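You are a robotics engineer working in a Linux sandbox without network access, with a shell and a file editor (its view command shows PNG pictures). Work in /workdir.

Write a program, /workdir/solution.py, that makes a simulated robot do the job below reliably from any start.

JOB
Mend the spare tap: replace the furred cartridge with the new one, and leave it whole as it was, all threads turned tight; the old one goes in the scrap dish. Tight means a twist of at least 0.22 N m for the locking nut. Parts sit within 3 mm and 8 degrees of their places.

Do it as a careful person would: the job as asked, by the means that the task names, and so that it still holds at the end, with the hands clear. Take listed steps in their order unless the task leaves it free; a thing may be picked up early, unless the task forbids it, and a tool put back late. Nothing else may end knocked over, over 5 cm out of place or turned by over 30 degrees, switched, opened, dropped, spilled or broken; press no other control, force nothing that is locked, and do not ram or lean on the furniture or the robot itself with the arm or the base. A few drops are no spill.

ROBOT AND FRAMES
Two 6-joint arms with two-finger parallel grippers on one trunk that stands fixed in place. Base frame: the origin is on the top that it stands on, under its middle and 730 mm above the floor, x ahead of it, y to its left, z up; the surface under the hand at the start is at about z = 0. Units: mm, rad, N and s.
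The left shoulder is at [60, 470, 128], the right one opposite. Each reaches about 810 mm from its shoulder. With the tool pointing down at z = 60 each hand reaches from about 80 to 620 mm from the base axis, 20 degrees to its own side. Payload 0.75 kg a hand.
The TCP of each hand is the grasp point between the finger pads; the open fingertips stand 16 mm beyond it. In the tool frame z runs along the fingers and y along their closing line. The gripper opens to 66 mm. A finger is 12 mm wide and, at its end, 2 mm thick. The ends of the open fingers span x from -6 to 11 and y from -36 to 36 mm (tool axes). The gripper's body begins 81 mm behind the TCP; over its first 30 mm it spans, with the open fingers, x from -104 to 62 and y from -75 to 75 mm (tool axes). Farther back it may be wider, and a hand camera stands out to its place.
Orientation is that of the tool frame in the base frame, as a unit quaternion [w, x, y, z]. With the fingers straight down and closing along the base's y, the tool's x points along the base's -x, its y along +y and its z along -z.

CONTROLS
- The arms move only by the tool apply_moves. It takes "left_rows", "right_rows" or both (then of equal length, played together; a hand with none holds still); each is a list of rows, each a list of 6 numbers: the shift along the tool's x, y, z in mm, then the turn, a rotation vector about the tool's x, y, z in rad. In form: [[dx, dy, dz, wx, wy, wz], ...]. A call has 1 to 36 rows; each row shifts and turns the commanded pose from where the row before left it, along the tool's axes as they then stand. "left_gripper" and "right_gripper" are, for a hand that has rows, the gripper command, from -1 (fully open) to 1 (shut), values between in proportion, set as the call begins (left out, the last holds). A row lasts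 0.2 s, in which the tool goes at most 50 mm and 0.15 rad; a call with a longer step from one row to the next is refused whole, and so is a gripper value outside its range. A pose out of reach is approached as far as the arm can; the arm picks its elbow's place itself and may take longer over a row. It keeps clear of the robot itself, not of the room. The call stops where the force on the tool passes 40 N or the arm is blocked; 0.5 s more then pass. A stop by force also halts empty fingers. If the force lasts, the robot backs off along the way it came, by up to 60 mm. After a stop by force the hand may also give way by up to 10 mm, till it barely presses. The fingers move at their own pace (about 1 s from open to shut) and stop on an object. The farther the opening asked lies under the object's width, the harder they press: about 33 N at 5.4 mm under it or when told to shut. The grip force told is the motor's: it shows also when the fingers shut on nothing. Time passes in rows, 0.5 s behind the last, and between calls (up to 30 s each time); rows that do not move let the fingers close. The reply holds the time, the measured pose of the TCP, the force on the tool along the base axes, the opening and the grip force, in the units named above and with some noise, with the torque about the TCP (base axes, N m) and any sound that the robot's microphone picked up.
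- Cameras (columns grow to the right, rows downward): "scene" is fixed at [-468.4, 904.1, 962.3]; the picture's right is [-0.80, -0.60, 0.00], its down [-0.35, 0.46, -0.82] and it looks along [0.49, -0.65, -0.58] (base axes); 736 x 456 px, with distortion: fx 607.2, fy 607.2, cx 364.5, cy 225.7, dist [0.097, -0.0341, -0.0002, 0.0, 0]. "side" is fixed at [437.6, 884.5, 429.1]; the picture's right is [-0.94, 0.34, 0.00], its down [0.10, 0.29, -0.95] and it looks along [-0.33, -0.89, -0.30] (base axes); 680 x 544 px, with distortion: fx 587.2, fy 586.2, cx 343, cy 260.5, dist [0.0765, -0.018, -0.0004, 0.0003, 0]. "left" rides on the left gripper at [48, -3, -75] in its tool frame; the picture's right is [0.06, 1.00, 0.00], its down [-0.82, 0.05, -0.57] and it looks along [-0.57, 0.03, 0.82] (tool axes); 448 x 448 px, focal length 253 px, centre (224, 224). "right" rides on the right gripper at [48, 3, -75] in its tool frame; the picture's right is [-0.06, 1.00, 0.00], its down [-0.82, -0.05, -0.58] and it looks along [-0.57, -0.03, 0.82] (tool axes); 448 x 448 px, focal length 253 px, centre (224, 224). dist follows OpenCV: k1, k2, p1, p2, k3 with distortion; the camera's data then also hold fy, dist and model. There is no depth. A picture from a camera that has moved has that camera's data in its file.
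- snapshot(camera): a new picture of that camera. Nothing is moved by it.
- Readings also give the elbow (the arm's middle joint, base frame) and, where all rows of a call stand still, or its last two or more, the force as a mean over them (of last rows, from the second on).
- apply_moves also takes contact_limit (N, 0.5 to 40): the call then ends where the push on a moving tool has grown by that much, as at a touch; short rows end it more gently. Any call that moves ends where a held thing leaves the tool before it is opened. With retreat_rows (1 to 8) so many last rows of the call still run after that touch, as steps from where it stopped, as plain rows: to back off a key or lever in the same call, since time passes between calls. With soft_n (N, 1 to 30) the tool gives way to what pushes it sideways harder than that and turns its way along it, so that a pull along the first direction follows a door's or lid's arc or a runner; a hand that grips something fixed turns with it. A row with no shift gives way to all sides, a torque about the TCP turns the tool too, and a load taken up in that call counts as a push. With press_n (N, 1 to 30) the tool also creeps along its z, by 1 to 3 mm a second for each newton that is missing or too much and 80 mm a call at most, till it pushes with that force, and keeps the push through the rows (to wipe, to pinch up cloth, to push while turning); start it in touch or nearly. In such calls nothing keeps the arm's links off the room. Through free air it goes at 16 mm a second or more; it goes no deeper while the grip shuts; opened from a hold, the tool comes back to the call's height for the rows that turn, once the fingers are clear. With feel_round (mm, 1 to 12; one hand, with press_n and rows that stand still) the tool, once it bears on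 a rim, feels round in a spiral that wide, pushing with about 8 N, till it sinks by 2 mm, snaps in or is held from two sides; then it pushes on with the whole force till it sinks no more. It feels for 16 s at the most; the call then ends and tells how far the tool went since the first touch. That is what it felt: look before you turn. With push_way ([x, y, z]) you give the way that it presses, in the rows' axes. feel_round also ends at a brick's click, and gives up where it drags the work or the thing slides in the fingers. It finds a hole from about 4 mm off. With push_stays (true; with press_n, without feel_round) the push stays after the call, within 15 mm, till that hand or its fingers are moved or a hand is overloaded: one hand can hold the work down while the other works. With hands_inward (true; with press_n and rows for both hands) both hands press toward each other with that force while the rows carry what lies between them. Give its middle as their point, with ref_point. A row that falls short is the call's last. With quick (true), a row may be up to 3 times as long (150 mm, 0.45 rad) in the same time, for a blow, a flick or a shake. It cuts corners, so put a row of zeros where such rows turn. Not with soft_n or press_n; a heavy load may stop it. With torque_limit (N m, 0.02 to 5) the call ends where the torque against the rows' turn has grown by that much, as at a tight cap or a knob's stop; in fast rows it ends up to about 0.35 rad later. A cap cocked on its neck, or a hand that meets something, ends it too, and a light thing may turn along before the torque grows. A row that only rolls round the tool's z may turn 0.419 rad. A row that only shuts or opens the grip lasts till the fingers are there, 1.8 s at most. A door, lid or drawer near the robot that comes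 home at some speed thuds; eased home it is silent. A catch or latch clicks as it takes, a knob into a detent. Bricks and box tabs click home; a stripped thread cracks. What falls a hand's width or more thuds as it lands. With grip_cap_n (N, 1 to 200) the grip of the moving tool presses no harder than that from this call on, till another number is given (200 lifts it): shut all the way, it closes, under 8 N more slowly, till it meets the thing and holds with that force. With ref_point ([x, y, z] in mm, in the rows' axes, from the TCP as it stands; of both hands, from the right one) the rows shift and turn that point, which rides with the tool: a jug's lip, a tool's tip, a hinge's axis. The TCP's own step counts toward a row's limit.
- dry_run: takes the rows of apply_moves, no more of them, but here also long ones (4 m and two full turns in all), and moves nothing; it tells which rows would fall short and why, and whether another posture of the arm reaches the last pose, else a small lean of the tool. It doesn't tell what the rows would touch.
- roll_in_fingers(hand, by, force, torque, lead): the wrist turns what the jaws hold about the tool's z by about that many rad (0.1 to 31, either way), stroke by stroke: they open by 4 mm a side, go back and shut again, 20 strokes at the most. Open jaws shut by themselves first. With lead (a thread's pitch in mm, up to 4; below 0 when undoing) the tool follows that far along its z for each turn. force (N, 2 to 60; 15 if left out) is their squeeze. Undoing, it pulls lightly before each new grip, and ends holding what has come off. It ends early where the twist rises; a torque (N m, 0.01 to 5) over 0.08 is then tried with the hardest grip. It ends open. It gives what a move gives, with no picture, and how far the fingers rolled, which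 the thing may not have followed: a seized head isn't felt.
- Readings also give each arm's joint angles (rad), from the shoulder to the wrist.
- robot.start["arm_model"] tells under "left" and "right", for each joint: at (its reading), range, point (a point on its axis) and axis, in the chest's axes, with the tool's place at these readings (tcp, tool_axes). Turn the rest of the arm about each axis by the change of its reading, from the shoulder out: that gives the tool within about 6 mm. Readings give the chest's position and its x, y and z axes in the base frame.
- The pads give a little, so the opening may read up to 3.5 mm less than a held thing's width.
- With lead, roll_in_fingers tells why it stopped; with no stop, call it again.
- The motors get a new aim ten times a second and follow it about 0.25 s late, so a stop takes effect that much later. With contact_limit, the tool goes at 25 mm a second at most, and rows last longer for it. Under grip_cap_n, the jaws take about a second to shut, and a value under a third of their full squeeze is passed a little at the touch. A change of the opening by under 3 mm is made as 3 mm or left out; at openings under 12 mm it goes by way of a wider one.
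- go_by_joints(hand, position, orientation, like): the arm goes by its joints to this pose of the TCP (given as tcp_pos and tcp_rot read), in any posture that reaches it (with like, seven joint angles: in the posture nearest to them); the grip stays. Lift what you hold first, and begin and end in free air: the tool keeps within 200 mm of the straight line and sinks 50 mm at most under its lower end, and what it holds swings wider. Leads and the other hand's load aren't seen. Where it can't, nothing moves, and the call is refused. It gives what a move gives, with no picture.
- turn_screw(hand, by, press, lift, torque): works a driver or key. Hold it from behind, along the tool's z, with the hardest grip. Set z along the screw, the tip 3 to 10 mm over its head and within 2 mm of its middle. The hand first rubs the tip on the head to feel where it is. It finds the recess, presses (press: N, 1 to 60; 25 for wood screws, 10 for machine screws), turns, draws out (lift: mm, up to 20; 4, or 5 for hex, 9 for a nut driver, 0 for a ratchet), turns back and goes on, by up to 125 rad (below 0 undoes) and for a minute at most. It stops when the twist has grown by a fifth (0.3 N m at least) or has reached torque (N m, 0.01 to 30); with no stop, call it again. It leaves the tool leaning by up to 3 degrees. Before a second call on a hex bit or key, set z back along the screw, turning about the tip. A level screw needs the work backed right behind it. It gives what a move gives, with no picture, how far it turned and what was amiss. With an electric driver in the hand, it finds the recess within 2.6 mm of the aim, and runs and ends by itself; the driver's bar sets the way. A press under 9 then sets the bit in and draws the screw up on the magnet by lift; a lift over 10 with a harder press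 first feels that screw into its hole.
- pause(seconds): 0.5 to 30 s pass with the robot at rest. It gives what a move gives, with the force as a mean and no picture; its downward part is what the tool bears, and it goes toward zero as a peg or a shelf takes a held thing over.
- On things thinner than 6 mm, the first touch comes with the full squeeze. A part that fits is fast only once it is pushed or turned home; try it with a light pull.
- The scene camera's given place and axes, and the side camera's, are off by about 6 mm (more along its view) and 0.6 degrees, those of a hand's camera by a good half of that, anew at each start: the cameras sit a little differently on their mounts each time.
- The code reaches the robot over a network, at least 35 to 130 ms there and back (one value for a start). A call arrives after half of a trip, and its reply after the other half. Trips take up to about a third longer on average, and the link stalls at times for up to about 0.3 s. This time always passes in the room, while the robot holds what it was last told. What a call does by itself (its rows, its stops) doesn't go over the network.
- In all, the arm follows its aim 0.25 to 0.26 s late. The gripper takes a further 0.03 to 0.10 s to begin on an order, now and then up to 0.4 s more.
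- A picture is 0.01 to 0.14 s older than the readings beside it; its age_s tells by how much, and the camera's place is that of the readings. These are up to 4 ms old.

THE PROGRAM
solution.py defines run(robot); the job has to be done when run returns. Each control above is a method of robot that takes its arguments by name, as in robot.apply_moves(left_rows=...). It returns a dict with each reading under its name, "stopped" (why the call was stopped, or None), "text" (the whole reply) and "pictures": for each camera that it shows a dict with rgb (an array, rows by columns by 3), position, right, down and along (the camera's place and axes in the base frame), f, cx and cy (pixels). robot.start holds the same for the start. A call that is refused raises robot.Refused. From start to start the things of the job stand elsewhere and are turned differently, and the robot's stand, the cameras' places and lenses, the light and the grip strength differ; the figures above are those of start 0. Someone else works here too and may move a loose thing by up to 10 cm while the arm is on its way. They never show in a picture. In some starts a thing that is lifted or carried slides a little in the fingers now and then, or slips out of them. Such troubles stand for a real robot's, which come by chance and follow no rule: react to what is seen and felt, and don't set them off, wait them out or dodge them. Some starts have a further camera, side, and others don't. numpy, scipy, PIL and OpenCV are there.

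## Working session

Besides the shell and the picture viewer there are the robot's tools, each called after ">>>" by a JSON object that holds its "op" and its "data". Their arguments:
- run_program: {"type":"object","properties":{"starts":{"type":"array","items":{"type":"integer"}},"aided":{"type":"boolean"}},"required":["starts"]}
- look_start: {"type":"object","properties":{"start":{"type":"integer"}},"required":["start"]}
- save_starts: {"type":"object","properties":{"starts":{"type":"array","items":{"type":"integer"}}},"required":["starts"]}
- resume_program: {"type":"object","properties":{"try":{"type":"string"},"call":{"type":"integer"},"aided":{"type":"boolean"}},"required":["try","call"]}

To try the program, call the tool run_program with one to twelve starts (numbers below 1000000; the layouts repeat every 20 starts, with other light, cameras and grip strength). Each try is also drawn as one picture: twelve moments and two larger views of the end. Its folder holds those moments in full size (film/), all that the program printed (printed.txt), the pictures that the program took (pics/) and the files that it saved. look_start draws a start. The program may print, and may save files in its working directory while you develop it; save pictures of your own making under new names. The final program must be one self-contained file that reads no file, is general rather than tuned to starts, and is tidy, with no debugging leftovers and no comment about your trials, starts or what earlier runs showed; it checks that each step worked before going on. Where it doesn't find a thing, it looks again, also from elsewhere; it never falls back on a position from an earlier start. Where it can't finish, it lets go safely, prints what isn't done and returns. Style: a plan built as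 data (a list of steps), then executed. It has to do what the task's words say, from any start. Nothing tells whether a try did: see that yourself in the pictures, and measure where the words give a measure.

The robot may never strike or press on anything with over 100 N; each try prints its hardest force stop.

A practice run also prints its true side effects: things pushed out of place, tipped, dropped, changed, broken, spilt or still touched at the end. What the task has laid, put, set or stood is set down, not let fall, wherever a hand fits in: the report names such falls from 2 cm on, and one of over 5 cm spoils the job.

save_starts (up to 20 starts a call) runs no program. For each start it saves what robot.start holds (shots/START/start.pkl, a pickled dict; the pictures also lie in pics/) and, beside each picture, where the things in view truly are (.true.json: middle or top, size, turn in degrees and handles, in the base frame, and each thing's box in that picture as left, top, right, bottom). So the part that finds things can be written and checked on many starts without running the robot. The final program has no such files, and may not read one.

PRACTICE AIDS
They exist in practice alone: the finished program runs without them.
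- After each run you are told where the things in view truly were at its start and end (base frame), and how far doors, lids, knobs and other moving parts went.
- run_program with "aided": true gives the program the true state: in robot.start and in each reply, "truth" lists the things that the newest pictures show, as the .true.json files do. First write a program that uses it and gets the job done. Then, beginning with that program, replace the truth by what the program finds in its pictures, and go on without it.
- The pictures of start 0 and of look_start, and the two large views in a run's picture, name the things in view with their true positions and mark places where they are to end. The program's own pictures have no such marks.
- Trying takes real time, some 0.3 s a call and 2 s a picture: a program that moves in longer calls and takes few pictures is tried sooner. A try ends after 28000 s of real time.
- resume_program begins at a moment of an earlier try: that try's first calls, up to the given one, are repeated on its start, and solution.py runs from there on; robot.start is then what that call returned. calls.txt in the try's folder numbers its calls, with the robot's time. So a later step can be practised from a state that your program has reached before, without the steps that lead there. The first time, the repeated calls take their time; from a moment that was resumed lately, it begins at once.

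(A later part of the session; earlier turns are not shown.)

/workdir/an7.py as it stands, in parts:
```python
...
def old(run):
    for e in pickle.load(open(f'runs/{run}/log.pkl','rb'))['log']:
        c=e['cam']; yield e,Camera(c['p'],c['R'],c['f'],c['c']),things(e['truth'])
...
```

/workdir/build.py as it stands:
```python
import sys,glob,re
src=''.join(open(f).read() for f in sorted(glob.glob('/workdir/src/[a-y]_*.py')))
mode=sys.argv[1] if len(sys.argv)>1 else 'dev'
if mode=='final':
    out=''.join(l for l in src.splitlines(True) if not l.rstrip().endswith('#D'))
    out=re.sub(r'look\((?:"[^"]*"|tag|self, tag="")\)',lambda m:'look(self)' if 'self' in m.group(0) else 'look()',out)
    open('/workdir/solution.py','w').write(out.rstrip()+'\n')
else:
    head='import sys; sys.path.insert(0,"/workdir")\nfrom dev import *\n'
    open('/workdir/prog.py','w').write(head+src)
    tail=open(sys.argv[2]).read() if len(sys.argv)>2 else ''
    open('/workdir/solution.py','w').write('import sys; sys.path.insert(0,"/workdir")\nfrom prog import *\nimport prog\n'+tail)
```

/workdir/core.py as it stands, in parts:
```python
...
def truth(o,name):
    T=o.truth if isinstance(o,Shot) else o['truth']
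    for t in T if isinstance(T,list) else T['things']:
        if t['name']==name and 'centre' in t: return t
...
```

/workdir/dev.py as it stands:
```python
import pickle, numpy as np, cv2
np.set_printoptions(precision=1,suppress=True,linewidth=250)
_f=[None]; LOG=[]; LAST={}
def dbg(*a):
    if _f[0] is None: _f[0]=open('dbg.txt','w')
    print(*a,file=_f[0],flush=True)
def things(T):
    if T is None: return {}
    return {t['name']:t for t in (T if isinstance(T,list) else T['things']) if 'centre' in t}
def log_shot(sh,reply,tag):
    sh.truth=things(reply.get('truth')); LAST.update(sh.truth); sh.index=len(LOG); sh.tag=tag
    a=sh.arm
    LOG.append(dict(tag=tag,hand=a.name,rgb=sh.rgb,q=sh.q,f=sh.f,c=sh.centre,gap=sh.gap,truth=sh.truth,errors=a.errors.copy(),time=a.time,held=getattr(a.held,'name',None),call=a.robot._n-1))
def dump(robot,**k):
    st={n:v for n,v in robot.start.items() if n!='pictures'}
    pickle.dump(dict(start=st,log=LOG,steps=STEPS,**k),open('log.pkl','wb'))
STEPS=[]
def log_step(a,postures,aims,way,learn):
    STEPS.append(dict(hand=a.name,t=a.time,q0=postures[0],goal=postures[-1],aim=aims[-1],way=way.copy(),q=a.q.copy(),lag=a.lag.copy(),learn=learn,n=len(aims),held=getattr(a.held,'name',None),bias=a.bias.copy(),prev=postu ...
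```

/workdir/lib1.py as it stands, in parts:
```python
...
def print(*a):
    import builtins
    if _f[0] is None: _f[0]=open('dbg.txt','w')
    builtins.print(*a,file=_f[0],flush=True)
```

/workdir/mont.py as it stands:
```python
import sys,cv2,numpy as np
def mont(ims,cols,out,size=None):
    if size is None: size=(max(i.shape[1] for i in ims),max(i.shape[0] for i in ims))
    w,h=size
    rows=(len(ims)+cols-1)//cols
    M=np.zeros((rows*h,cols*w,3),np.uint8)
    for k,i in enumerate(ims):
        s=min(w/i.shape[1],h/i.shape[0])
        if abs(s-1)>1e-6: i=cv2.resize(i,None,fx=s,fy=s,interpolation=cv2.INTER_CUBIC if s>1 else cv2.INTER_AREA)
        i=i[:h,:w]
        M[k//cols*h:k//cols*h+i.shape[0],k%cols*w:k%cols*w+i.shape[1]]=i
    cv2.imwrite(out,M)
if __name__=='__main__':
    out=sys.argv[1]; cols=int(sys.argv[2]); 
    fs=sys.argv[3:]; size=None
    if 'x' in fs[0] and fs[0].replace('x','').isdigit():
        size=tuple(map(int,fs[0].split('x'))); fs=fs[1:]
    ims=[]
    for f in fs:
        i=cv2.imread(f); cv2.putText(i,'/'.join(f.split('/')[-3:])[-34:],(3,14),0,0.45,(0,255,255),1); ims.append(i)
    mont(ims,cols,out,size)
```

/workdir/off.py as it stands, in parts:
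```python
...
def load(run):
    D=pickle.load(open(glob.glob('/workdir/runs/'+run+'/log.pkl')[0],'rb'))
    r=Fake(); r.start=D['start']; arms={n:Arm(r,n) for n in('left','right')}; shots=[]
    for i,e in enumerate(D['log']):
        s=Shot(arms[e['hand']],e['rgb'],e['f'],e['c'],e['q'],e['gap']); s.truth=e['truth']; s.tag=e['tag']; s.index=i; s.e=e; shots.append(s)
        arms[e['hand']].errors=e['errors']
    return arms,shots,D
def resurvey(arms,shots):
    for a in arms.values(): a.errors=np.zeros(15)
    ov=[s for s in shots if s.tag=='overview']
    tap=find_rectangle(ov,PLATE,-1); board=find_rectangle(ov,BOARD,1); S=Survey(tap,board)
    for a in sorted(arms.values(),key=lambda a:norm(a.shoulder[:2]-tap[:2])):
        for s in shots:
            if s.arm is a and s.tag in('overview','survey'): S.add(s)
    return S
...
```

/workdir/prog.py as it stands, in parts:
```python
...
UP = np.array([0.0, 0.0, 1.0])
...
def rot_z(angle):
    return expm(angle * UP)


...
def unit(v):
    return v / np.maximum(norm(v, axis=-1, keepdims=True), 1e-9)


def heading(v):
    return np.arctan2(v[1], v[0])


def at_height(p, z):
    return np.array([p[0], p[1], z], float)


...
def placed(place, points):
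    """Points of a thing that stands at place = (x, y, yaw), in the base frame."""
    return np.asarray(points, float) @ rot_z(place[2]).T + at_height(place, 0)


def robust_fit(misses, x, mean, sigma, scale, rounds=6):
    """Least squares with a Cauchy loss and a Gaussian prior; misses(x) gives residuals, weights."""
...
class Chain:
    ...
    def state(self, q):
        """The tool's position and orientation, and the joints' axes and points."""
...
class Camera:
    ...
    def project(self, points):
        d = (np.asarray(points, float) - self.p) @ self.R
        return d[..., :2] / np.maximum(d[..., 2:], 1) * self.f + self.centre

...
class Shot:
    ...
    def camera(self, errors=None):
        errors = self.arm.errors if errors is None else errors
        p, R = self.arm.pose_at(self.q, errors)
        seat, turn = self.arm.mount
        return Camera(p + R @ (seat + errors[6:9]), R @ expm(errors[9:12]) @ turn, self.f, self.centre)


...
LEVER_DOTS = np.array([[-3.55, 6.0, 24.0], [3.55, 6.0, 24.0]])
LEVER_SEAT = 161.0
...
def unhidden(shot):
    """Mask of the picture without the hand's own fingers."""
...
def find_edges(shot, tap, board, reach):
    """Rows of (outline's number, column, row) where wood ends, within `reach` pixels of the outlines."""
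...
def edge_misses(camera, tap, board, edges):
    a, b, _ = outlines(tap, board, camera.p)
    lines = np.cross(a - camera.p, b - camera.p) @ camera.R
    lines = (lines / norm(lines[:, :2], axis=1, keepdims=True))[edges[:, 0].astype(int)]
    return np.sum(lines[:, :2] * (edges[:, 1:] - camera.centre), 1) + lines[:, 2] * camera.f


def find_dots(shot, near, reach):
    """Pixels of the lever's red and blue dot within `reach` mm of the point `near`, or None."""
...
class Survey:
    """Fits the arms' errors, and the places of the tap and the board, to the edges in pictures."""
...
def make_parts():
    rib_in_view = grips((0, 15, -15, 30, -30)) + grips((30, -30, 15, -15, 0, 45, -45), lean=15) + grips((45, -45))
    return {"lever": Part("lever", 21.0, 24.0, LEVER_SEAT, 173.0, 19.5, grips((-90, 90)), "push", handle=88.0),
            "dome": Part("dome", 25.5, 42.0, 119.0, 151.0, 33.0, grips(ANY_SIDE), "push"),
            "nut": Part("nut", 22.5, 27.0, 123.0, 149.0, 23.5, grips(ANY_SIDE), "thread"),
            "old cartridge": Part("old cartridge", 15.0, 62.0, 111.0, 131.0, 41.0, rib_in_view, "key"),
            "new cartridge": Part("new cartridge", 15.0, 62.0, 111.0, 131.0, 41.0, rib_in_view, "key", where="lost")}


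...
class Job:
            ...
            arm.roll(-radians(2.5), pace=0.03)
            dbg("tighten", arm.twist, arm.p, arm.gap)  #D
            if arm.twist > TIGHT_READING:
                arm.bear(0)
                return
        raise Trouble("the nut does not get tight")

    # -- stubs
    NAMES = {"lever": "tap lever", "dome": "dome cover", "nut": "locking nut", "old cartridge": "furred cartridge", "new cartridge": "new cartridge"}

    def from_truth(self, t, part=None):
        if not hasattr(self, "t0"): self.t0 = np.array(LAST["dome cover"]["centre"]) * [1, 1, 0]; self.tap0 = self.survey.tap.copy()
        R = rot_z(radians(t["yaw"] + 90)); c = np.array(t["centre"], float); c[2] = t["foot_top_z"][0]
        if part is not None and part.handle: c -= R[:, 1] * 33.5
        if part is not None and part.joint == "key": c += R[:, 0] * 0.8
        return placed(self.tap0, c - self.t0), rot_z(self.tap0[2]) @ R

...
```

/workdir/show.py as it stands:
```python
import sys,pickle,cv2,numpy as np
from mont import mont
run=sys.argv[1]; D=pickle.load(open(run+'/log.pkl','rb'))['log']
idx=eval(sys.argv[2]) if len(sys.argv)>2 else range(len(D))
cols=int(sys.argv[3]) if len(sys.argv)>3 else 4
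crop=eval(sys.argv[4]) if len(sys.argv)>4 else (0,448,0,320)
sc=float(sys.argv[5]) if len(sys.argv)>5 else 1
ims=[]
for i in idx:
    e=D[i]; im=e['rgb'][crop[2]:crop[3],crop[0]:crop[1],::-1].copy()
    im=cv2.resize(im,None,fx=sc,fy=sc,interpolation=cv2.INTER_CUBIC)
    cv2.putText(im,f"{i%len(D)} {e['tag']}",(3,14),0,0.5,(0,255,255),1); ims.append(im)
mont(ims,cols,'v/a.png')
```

```bash
cd /workdir && python3 show.py runs/020_start33 'range(17)' 5 '(0,448,0,448)' 0.65
```

```text
(no output)
```

View /workdir/v/a.png

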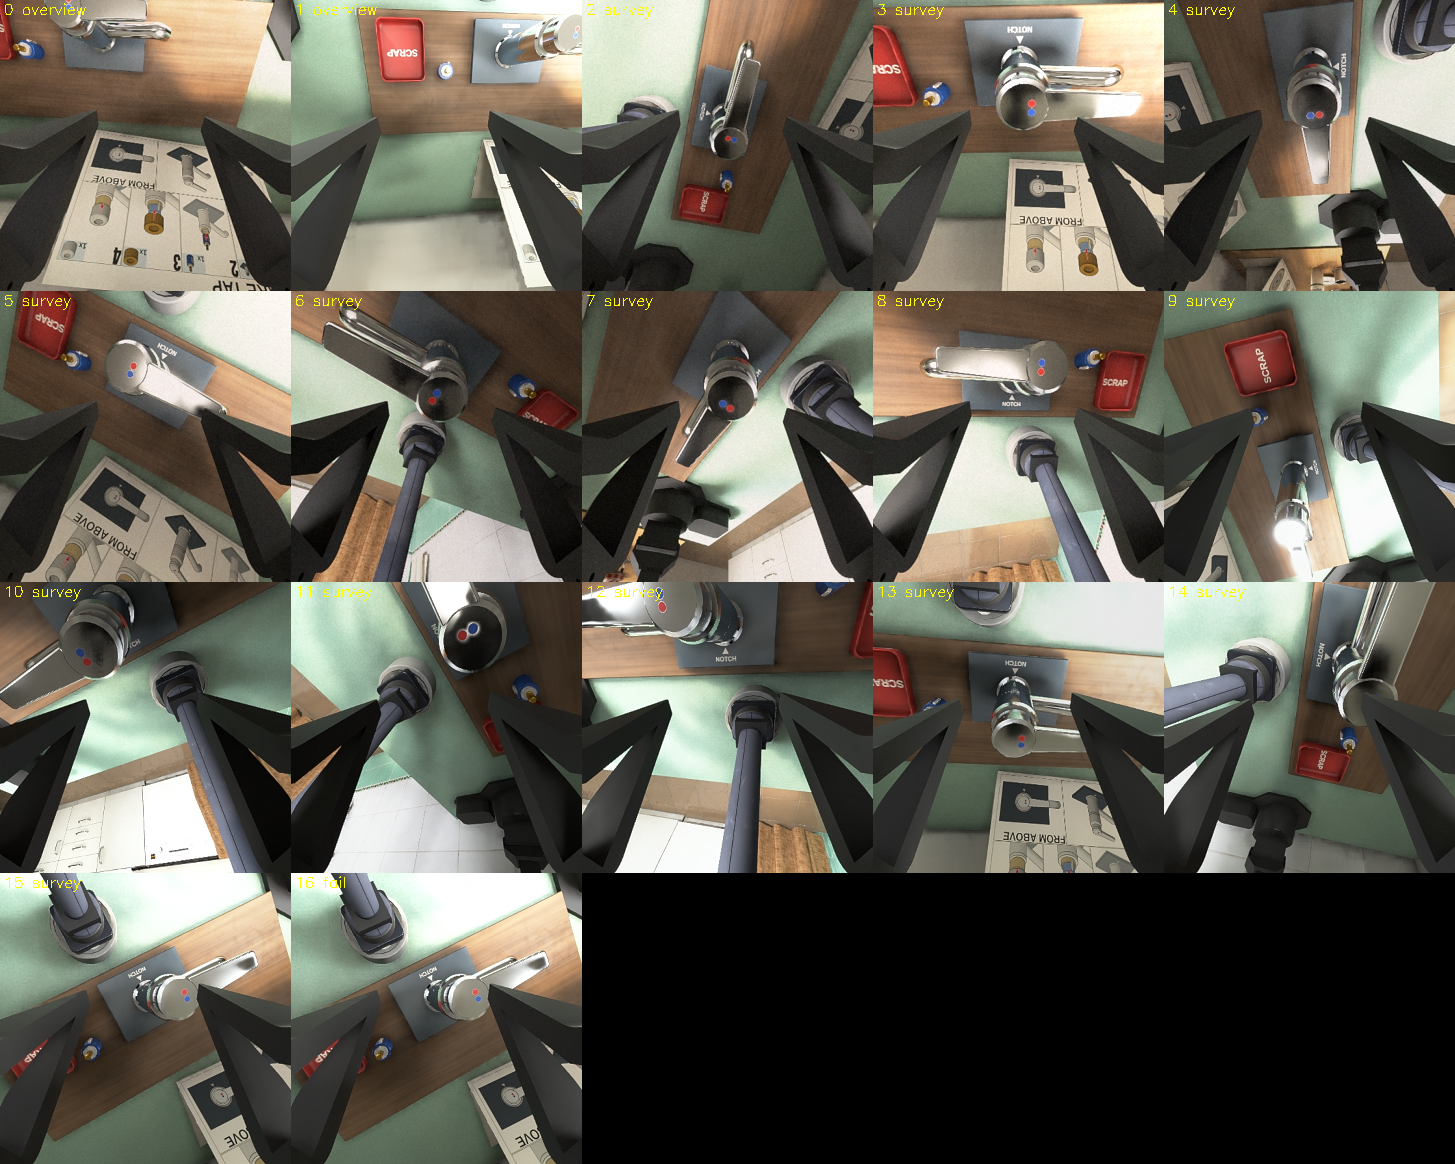

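```bash
cd /workdir && for d in runs/020* runs/019_start10; do echo "## $d"; sed -n '/===== press the dome/,$p' $d/dbg.txt | grep -E "^bear|heard|=====" | awk '/=====/{printf "\n%s: ",$4} /heard/{printf "%s! ",$2} /^bear/{gsub(/[\[\]]/," "); printf "(%s z%s F%s) ",$2,$6,$10}'; echo; done; for d in runs/020* runs/019_start10; do grep -E "^tighten|^pull" $d/dbg.txt | cut -c1-12 | tr '\n' ' '; grep -c "^stroke" $d/dbg.txt; done; for d in runs/020* runs/019_start10; do sed -n '/===== fit the new/,/===== screw/p' $d/dbg.txt | grep -E "^lower|ROUTE" | cut -c1-70| tr '\n' ' '; echo; done
```

```text
## runs/020_start21

dome: (-4 z152.5 F15.4) (-8 z152.6 F18.4) (-12 z152.4 F20.2) snap! (-16 z151.5 F16.9) (0 z151.4 F1.4) 
lever: (-4 z181.8 F18.3) (-8 z181.8 F15.3) snap! (-12 z180.8 F21.5) (0 z180.7 F-6.8) 
hands: 
## runs/020_start22

dome: (-4 z152.4 F9.5) (-8 z152. F13.3) (-12 z151.6 F14.8) (-16 z150.4 F15.3) (-20 z149.3 F20.4) (0 z149.2 F-4.1) 
## runs/020_start25

dome: (-4 z157.7 F9.6) (-8 z157.6 F10.5) (-12 z157.5 F19.8) (-16 z157.3 F19.6) snap! (-20 z156.5 F26.) (0 z156.7 F-2.) 
lever: (-4 z182. F15.5) (-8 z181.7 F9.6) (-12 z181.6 F19.7) snap! (-16 z180.8 F19.8) (0 z180.9 F-7.2) 
hands: 
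## runs/020_start27

dome: (-4 z152.5 F9.5) (-8 z152.4 F14.8) (-12 z152.4 F20.2) snap! (-16 z151.4 F13.4) (0 z151.2 F-0.6) 
lever: (-4 z181.2 F9.8) (-8 z181.1 F14.4) (-12 z181.1 F18.6) snap! (-16 z180.2 F22.2) (0 z180.3 F-4.2) 
hands: 
## runs/020_start29

## runs/020_start31

dome: (-4 z153.3 F2.7) (-8 z153.1 F7.4) (-12 z153. F12.) (-16 z152.8 F19.3) (-20 z152.5 F22.7) (0 z152.5 F-2.6) 
## runs/020_start33

## runs/020_start39

dome: (-4 z154.3 F15.2) (-8 z154.1 F19.8) snap! (-12 z153.3 F22.9) (0 z153.4 F-4.9) 
lever: (-4 z183.4 F13.3) (-8 z183.3 F18.9) (-12 z183.2 F17.4) (-16 z183.2 F18.7) snap! (-20 z182. F25.2) (0 z182.2 F-14.6) 
hands: 
## runs/019_start10

dome: (-4 z154.1 F16.1) (-8 z154. F19.4) (-12 z154.1 F13.) snap! (-16 z153.1 F19.6) (0 z153.1 F-5.2) 
lever: (-4 z182.5 F9.9) (-8 z182.4 F14.5) (-12 z182.3 F21.6) snap! (-16 z181.8 F20.1) (0 z181.8 F4.9) 
hands: 
pull 7.62235 tighten 0.31 tighten 0.46 8
pull 7.02809 tighten 0.35 tighten 0.52 9
pull 8.38286 tighten 0.28 tighten 0.48 9
pull 8.12560 tighten 0.28 tighten 0.39 8
pull 7.18468 4
pull 7.47395 tighten 0.17 tighten 0.23 tighten 0.3  tighten 0.37 tighten 0.37 tighten 0.45 8
0
pull 7.22865 tighten 0.24 tighten 0.35 tighten 0.43 8
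pull 8.43420 tighten 0.31 tighten 0.38 8
ROUTE new cartridge board -> tap right [30. 15.] [246.8  41.9 111. ] - lower 124.33333333333333 [-1.5 -0.6  0.9] [ 4.6 14.8  4.8] lower 117.66666666666667 [-1.4 -0.5  2.8] [-0.9  0.8 -0.2] lower 111.0 [-1.3 -0.7  2.6] [1.  5.2 0.6] 
ROUTE new cartridge board -> tap right [45.  0.] [139.   42.5 111. ] - lower 124.33333333333333 [0.1 0.4 0. ] [ 3.  15.9  5.5] lower 117.66666666666667 [ 0.1  0.7 -0.5] [-0.6  1.9 -1.3] lower 111.0 [ 0.   0.7 -0. ] [ 3.3 17.5  4.5] 
ROUTE new cartridge board -> tap right [30. 15.] [196.3  48.1 111. ] 0 lower 124.33333333333333 [0.3 0.7 0.9] [ 1.8 12.   5. ] lower 117.66666666666667 [0.  0.7 1.6] [ 1.4 11.9  4.4] lower 111.0 [0.1 0.6 1. ] [2.4 9.8 3.8] 
ROUTE new cartridge board -> tap left [-30.  15.] [192.3  40.5 111. ]  lower 124.33333333333333 [-0.6 -0.2 -0.9] [ 0.2  2.8 -3. ] lower 117.66666666666667 [-0.6  0.7 -0.1] [ 0.7  2.8 -2. ] lower 111.0 [-0.6 -0.1  0.7] [ 0.3 -7.3  6. ] 
ROUTE new cartridge board -> tap right [30. 15.] [207.4  48.1 111. ] 0 lower 124.33333333333333 [-0.8  0.4  3.3] [ 1.7 10.8  6.3] lower 117.66666666666667 [-1.   0.1  9.4] [-1.   9.5 10.8] lower 111.0 [-1.5 -0.5 15.7] [ 0.   8.6 16.2] 
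ROUTE new cartridge board -> tap left [-0.  0.] [136.8  42.3 111. ] -0 lower 124.33333333333333 [-0.2  0.  -0.5] [ 0.1 -2.7  0. ] lower 117.66666666666667 [ 0.2 -0.1  0.1] [ 0.7 -3.2  0.2] lower 111.0 [ 0.3  0.3 -0.5] [ 0.4 -5.3  1.8] 

ROUTE new cartridge board -> tap right [30. 15.] [197.8 -59.1 111. ] - lower 124.33333333333333 [-0.7  0.2  3.5] [0.4 5.4 5. ] lower 117.66666666666667 [-0.7 -0.8  0.4] [-0.6 -6.1 -5. ] lower 111.0 [-0.5 -0.2 -0.1] [-1.2 -0.2 -1.9] 
ROUTE new cartridge board -> tap right 29.999999999999996 [192.6 -53.5 lower 124.33333333333333 [-0.4  0.2 -1.3] [2.9 6.5 0.6] lower 117.66666666666667 [-0.  -0.4 -1. ] [2.4 5.8 0.2] lower 111.0 [-0.  -0.1  0.5] [ 0.6  0.  -1.4] 
```

```bash
cd /workdir && cat > show2.py <<'EOF'
import sys,pickle,cv2,glob,re,numpy as np
from mont import mont
# show2.py 'runglob' 'tag regex' cols crop scale [max]
cols=int(sys.argv[3]); crop=eval(sys.argv[4]); sc=float(sys.argv[5]); ims=[]
for run in sorted(glob.glob('runs/'+sys.argv[1])):
    try: D=pickle.load(open(run+'/log.pkl','rb'))['log']
    except Exception: continue
    for i,e in enumerate(D):
        if re.search(sys.argv[2],e['tag']):
            im=cv2.resize(e['rgb'][crop[2]:crop[3],crop[0]:crop[1],::-1].copy(),None,fx=sc,fy=sc,interpolation=cv2.INTER_CUBIC)
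            cv2.putText(im,f"{run[5:].replace('_start','/')} {i} {e['tag']}",(3,14),0,0.45,(0,255,255),1); ims.append(im)
mont(ims[:int(sys.argv[6]) if len(sys.argv)>6 else 99],cols,'v/a.png')
EOF
python3 show2.py '020_start2[1579]' 'entry' 4 '(44,404,0,300)' 1
```

```text
(no output)
```

View /workdir/v/a.png

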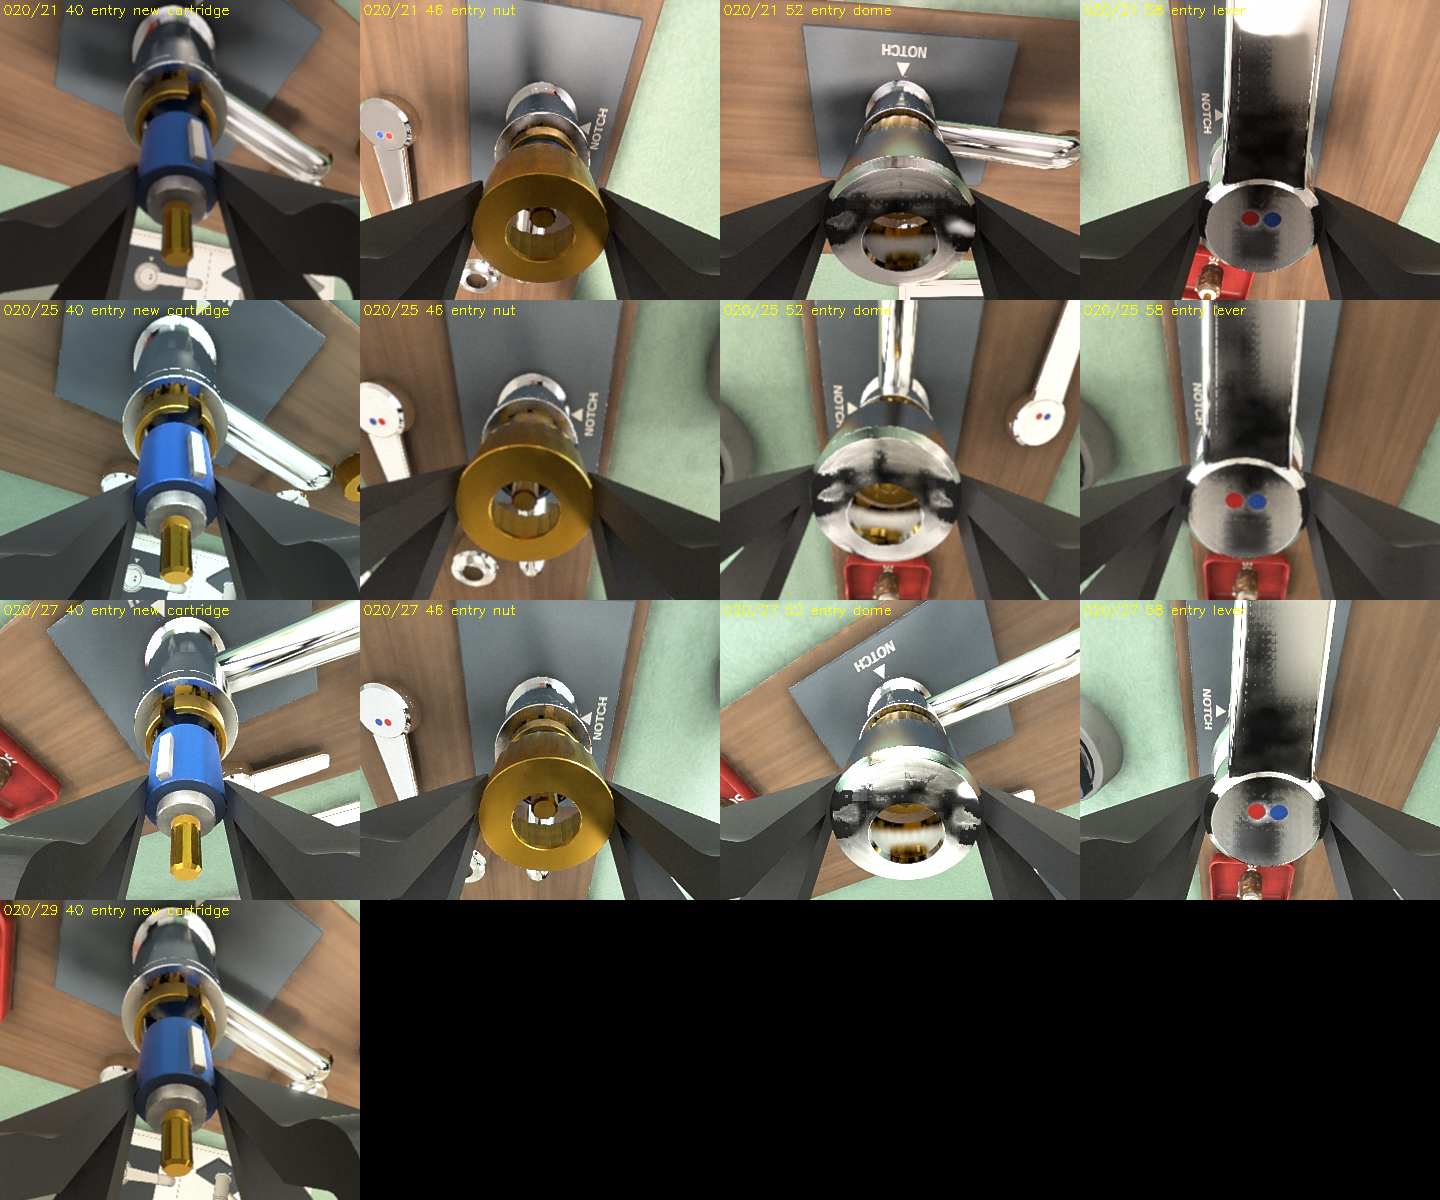

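```bash
cd /workdir && cat > an8.py <<'EOF'
from off import *
from scipy.optimize import least_squares
def levers(arm,q):
    p,R,ax,pt=arm.chain.state(q)
    g=np.array([0,0,-1.])
    hand=p-R[:,2]*110
    masses=[(1,(pt[1]+pt[2])/2,1.0),(2,(pt[2]+pt[4])/2,0.8),(5,hand,1.0)]
    t=np.zeros(6)
    for j in range(6):
        t[j]=sum(m*ax[j]@np.cross(c-pt[j],g) for k,c,m in masses if k>=j)
    return t/1000
def cam(s,x,k):
    e=x[:15].copy(); e[:6]+=k*s.lev
    return s.camera(e)
for run in sys.argv[1:]:
    arms,shots,D=load(run); tap,board=D['tap'],D['board']
    for s in shots: s.lev=levers(s.arm,s.q)
    for a in arms.values():
        V=[]
        for s in shots:
            if s.arm is a and s.tag.split()[0] in('overview','survey','above','left','entry'):
                E=find_edges(s,tap,board,5)
                if len(E)>20:
                    dots=find_dots(s,at_height(tap,185),15) if s.tag in('survey','above lever') and s.index<18 else None
                    V.append((s,E,dots))
        for mode in('none','grav'):
            sig=np.r_[Survey.ERROR_SIGMA,np.full(6,0.05 if mode=='grav' else 1e-6),[1,1,.002]*2]
            def m(x):
                r=[];w=[]
                for s,E,dots in V:
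                    c=cam(s,x,x[15:21]); r.append(edge_misses(c,x[21:24],x[24:27],E)); w.append(np.full(len(E),.1))
                    if dots is not None: r.append((c.project(placed(x[21:24],LEVER_DOTS+LEVER_SEAT*UP))-dots).ravel()); w.append(np.full(4,.5))
                return np.concatenate(r),np.concatenate(w)
            x=np.r_[a.errors,np.zeros(6),tap,board]; mean=np.r_[np.zeros(21),tap,board]
            for sc in(1.5,.6,.3): x=robust_fit(m,x,mean,sig,sc,4)
            r=m(x)[0]
            print(run,a.name,len(V),mode,'med %.3f p80 %.2f'%(np.median(abs(r)),np.percentile(abs(r),80)),'k(mrad)',x[15:21]*1000,'dq',np.degrees(x[:6]))
EOF
python3 an8.py 020_start29 020_start21 020_start25 020_start39
```

```text
020_start29 left 14 none med 0.160 p80 0.31 k(mrad) [ 0. -0. -0.  0. -0. -0.] dq [-0.1  0.  -0.4 -1.2 -2.3  0.3]
020_start29 left 14 grav med 0.147 p80 0.29 k(mrad) [  0.   -0.5 -22.4  29.5  37.6  -0.1] dq [ 0.   0.   0.1 -1.2 -2.3  0.4]
020_start29 right 12 none med 0.184 p80 0.45 k(mrad) [ 0.  0. -0.  0. -0.  0.] dq [ 1.1  0.3 -0.4 -3.1  1.2 -4.7]
020_start29 right 12 grav med 0.170 p80 0.45 k(mrad) [  0.    3.1   1.7  15.3 -26.7   0.1] dq [ 1.2  0.  -0.2 -3.1  1.1 -4.6]
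020_start21 left 23 none med 0.154 p80 0.30 k(mrad) [ 0. -0. -0.  0. -0. -0.] dq [ 0.1 -0.2 -0.2  1.6 -1.3 -0.7]
020_start21 left 23 grav med 0.148 p80 0.30 k(mrad) [ 0.  -4.9 -1.4 -6.7 -0.8  0. ] dq [ 0.1  0.2 -0.3  1.6 -1.3 -0.7]
020_start21 right 12 none med 0.266 p80 0.66 k(mrad) [ 0.  0. -0.  0. -0.  0.] dq [-0.2  0.2  0.6 -1.4 -0.9 -1.8]
020_start21 right 12 grav med 0.220 p80 0.55 k(mrad) [  0.   10.5  15.7  18.7 -75.1  -0. ] dq [-0.2 -0.6  0.6 -1.4 -0.9 -1.7]
020_start25 left 23 none med 0.215 p80 0.43 k(mrad) [ 0. -0. -0.  0. -0. -0.] dq [ 0.  -0.1  0.3 -1.9  0.6 -1.4]
020_start25 left 23 grav med 0.213 p80 0.42 k(mrad) [  0.   -4.3   5.6 -28.6 -33.   -0.1] dq [ 0.   0.2  0.1 -2.   0.6 -1.4]
020_start25 right 13 none med 0.197 p80 0.40 k(mrad) [ 0.  0.  0. -0. -0. -0.] dq [ 0.  -0.   0.1  1.4  0.1 -1. ]
020_start25 right 13 grav med 0.179 p80 0.37 k(mrad) [  0.    5.9   4.  -11.8 -22.   -0. ] dq [ 0.1 -0.4  0.1  1.4  0.2 -1. ]
020_start39 left 8 none med 0.144 p80 0.34 k(mrad) [ 0.  0.  0. -0. -0.  0.] dq [ 0.1  0.2  0.2  1.1  0.2 -1.4]
020_start39 left 8 grav med 0.140 p80 0.31 k(mrad) [  0.    5.4  13.4  -0.2 -32.6   0. ] dq [ 0.2 -0.1 -0.1  1.1  0.2 -1.3]
020_start39 right 26 none med 0.192 p80 0.40 k(mrad) [ 0. -0.  0.  0. -0.  0.] dq [ 0.1  0.6 -0.3 -2.8  1.2 -2.8]
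020_start39 right 26 grav med 0.192 p80 0.39 k(mrad) [  0.  -10.3  30.  -39.7 -58.    0. ] dq [ 0.   1.2 -1.2 -2.8  1.2 -2.9]
```

```bash
cd /workdir && cat > src/e_sight.py <<'EOF'
# ---------------------------------------------------------------- seeing the parts

def edge_field(shot):
    """Each pixel's edge as a vector at twice its normal's angle, of length 1 on a clear edge's crest."""
    image = cv2.GaussianBlur(np.log(shot.rgb.astype(np.float32) + 25), (0, 0), 0.9)
    gy, gx = np.gradient(image, axis=(0, 1))
    field = np.dstack([(gx * gx - gy * gy).sum(-1), (2 * gx * gy).sum(-1)])
    crest = cv2.dilate((gx * gx + gy * gy).sum(-1), np.ones((5, 5), np.uint8))
    return field * (unhidden(shot) / (crest + 0.035 ** 2))[..., None]


def outline(rings, toward):
    """Points and tangents of rings (radius, height, half the arc that shows about the heading `toward`)."""
    angles = np.concatenate([np.linspace(-arc, arc, int(abs(arc) / 4)) + 180 * (arc < 0) for _, _, arc in rings])
    radii, heights = np.repeat(np.array(rings)[:, :2], [int(abs(arc) / 4) for _, _, arc in rings], 0).T
    cos, sin = np.cos(radians(angles) + toward), np.sin(radians(angles) + toward)
    return np.c_[radii * cos, radii * sin, heights], np.c_[-sin, cos, 0 * sin]


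def match(field, camera, points, tangents):
    """How well each of several outlines, given as rows of points, lies on edges: about 0 to 0.7."""
    pixels = camera.project(points)
    tx, ty = np.moveaxis(unit(camera.project(points + tangents) - pixels), -1, 0)
    a, b = np.moveaxis(cv2.remap(field, *np.moveaxis(pixels.astype(np.float32), -1, 0), cv2.INTER_LINEAR), -1, 0)
    return np.mean(a * (ty * ty - tx * tx) - b * 2 * tx * ty, -1)


def lattice(*axes):
    return np.stack(np.meshgrid(*axes, indexing="ij"), -1).reshape(-1, len(axes))


EOF
cat > an9.py <<'EOF'
from off import *
NAMES=Job.NAMES
R0={'nut':[(11.5,26,180),(22.75,26.5,180)],'dome':[(12,41.5,180),(24.75,37.5,180)],'lever':[(18.5,24.5,180)],'new cartridge':[(11.5,39,180),(4.75,60.5,180),(14.75,37,180)]}
R0['old cartridge']=R0['new cartridge']
RUNS=[d[5:] for d in sorted(glob.glob('runs/020*')+glob.glob('runs/019*')+['runs/018_start2'])]
def truth_pose(D,shots,s,name):
    t0=[x.truth['dome cover'] for x in shots if 'dome cover' in x.truth][0]; t0=np.array(t0['centre'])*[1,1,0]
    t=s.truth.get(NAMES[name])
    if t is None: return None
    R=rot_z(radians(t['yaw']+90)); c=np.array(t['centre'],float); c[2]=t['foot_top_z'][0]
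    if name=='lever': c-=R[:,1]*33.5
    if 'cart' in name: c+=R[:,0]*.8
    return placed(D['tap'],c-t0),rot_z(D['tap'][2])@R
if __name__=='__main__':
    rs=np.arange(3,29,.25); zs=np.arange(-3,66,.5); acc={}
    for run in RUNS:
        arms,shots,D=load(run)
        for s in shots:
            k,_,name=s.tag.partition(' ')
            if k not in('above','left','around','gripped') or name not in R0: continue
            if k=='gripped' and name=='nut': continue
            tp=truth_pose(D,shots,s,name)
            if tp is None: continue
            F=edge_field(s); c=s.camera(); foot=tp[0]; tw=heading(c.p-foot)
            P,T=outline(R0[name],tw); G=lattice(np.arange(-3,3.1,.25),np.arange(-3,3.1,.25),[0])
            sc=match(F,c,foot+G[:,None]+P,T); foot=foot+G[sc.argmax()]
            for arc in(60,-60):
                P,T=outline([(1,0,arc)],tw); G=lattice(rs,zs)
                M=match(F,c,foot+G[:,:1,None]*P+G[:,1:,None]*UP,T).reshape(len(rs),len(zs))
                acc.setdefault((name,arc),[]).append(M)
            P,T=outline([(1,0,25)],tw+pi/2); P2,T2=outline([(1,0,25)],tw-pi/2); P=np.r_[P,P2]; T=np.r_[T,T2]
            acc.setdefault((name,0),[]).append(match(F,c,foot+G[:,:1,None]*P+G[:,1:,None]*UP,T).reshape(len(rs),len(zs)))
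    ims=[]
    from scipy.ndimage import maximum_filter
    for name in R0:
        M=[np.mean(acc[name,a],0) for a in(60,0,-60)]
        im=np.clip(np.dstack(M)*1.6,0,1).transpose(1,0,2)[::-1]
        im=cv2.resize((im*255).astype(np.uint8),None,fx=3,fy=6,interpolation=cv2.INTER_NEAREST)[...,::-1].copy()
        for r in range(5,30,5): cv2.putText(im,str(r),(int((r-3)*12)-5,im.shape[0]-3),0,.4,(255,255,255),1)
        for z in range(0,66,5): cv2.putText(im,'-'+str(z),(0,int((65.5-z)*12)+7),0,.4,(255,255,255),1)
        cv2.putText(im,name,(100,14),0,.5,(0,255,255),1); ims.append(im)
        for lab,A in(('all',np.mean(M,0)),('near+side',(M[0]+M[1])/2),('far+side',(M[2]+M[1])/2)):
            pk=np.argwhere((A==maximum_filter(A,(7,7)))&(A>.2))
            print(name,len(acc[name,0]),lab,[(float(rs[i]),float(zs[j]),round(float(A[i,j]),2)) for i,j in sorted(pk,key=lambda p:-A[p[0],p[1]])[:7]])
    mont(ims,5,'v/a.png')
EOF
python3 build.py dev t_full.py; time python3 an9.py
```

```text
nut 63 all [(22.75, 26.5, 0.61), (11.5, 26.0, 0.47)]
nut 63 near+side [(22.75, 26.5, 0.62), (11.5, 26.0, 0.52), (25.5, -3.0, 0.26), (23.0, -2.0, 0.23), (4.75, 29.0, 0.21)]
nut 63 far+side [(22.75, 26.5, 0.64), (11.25, 26.5, 0.47)]
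dome 76 all [(24.5, 37.5, 0.49), (12.0, 41.5, 0.45), (26.5, 33.5, 0.29), (3.75, 53.5, 0.23)]
dome 76 near+side [(24.5, 37.5, 0.44), (11.25, 39.5, 0.42), (26.25, 32.0, 0.32), (5.25, 33.5, 0.27), (3.75, 53.5, 0.2)]
dome 76 far+side [(24.5, 37.5, 0.51), (11.75, 42.0, 0.49), (3.75, 53.5, 0.21), (5.0, 52.0, 0.21)]
lever 70 all [(18.5, 24.5, 0.39), (21.5, 20.5, 0.24)]
lever 70 near+side [(18.5, 24.5, 0.4), (21.5, 20.5, 0.21), (4.25, 27.5, 0.21), (16.5, 16.0, 0.2), (20.25, 24.5, 0.2)]
lever 70 far+side [(18.5, 24.0, 0.36), (21.25, 20.5, 0.31)]
new cartridge 34 all [(14.75, 37.0, 0.34), (4.75, 60.5, 0.34), (3.75, 62.0, 0.33), (10.75, 41.5, 0.31), (11.5, 39.0, 0.3), (4.5, 42.0, 0.24)]
new cartridge 34 near+side [(11.0, 37.5, 0.46), (14.75, 37.0, 0.43), (4.75, 42.5, 0.4), (10.75, 41.5, 0.39), (15.5, 4.0, 0.3), (4.75, 60.5, 0.29), (3.75, 62.0, 0.27)]
new cartridge 34 far+side [(4.75, 60.5, 0.38), (3.75, 62.0, 0.36), (10.75, 41.5, 0.35), (15.0, 36.0, 0.32)]
old cartridge 35 all [(3.75, 62.0, 0.44), (4.75, 60.5, 0.39), (11.25, 38.0, 0.35), (14.75, 36.5, 0.29), (4.5, 41.5, 0.27), (18.5, 21.0, 0.21)]
old cartridge 35 near+side [(11.0, 37.5, 0.56), (4.5, 41.5, 0.44), (3.75, 62.0, 0.37), (14.75, 37.0, 0.36), (4.75, 60.5, 0.33), (18.5, 20.5, 0.33), (15.5, 19.0, 0.27)]
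old cartridge 35 far+side [(3.75, 62.0, 0.45), (11.0, 41.0, 0.37), (14.75, 36.5, 0.25)]
real	0m25.614s
user	0m23.916s
sys	0m2.304s
```

View /workdir/v/a.png

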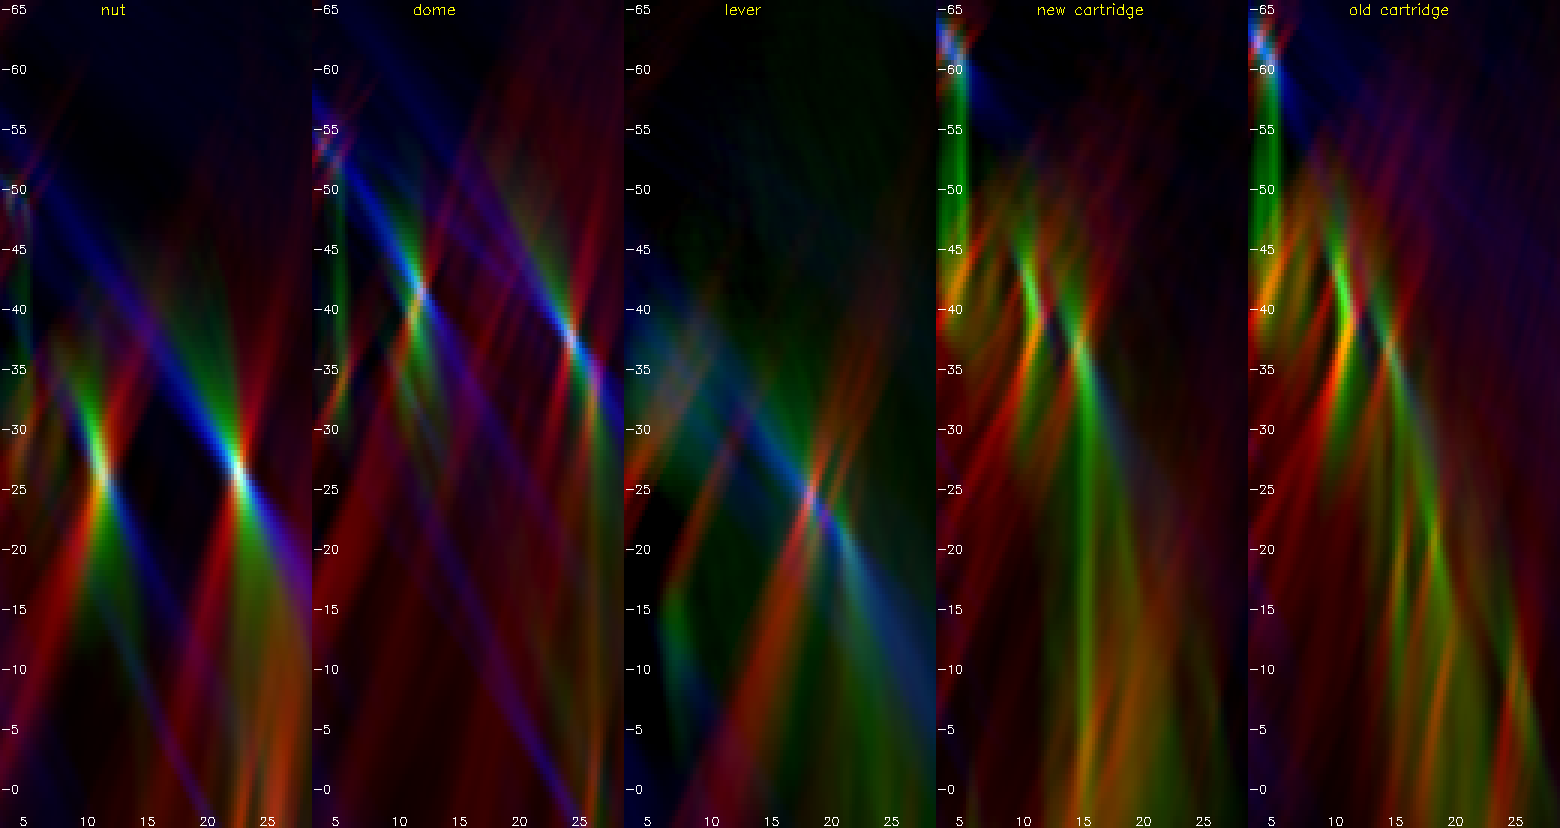

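```bash
cd /workdir && for d in runs/020* runs/019*; do grep -E "^ROUTE (dome|new|old)|^HELD.*(dome|cart)" $d/dbg.txt | sed -E 's/ROUTE (dome|new|old)[a-z >-]*(left|right) (\[[^]]*\]|[-0-9.]+).*/\1 \3/; s/HELD.*\] (.*) tilt [0-9]+ (.*)/turn \1 gap \2;/' | tr '\n' ' '; echo; done
```

```text
dome [-0.  0.] turn 0.1 gap 49.6; old [30. 15.] turn -0.0 gap 28.5; new [30. 15.] turn -0.1 gap 28.5; dome [-0.  0.] turn -0.1 gap 49.6; 
dome [30.  0.] turn -0.1 gap 50.5; old [-0.  0.] turn -0.2 gap 28.5; new [45.  0.] turn -0.2 gap 28.5; dome [30.  0.] turn -0.2 gap 50.2; 
dome [-0.  0.] turn -0.2 gap 49.5; old [30. 15.] turn 0.9 gap 28.5; new [30. 15.] turn 0.2 gap 28.5; dome [-90.   0.] turn -0.7 gap 49.5; 
dome [-30.   0.] turn -4.7 gap 49.8; old [-0.  0.] turn 0.3 gap 28.7; new [-30.  15.] turn -0.1 gap 28.5; dome [-30.   0.] turn -5.1 gap 49.8; 
dome [-0.  0.] turn -0.1 gap 49.5; old [-0.  0.] turn 0.0 gap 28.7; new [30. 15.] turn 0.1 gap 28.4; 
dome [-0.  0.] turn -0.4 gap 49.5; old [-0.  0.] turn -0.6 gap 28.7; new [-0.  0.] turn -0.7 gap 28.7; dome [-0.  0.] turn 0.1 gap 49.5; 

dome [-0.  0.] turn 0.1 gap 49.6; old [-0.  0.] turn -0.1 gap 28.6; new [30. 15.] turn -0.1 gap 28.2; dome [-0.  0.] turn -0.3 gap 49.6; 
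dome 0.0 turn 0.2 gap 49.6; 
dome 0.0 turn 0.1 gap 49.6; old 0.0 turn 0.4 gap 28.6; new 29.999999999999996 turn -0.2 gap 28.3; dome 0.0 turn 0.2 gap 49.6; 
dome 0.0 turn -0.3 gap 49.5; 
dome 0.0 turn -0.2 gap 49.6; 
```

```bash
cd /workdir && python3 show2.py '020_start*' '(above|held) new' 5 '(144,304,70,280)' 1.9
```

```text
(no output)
```

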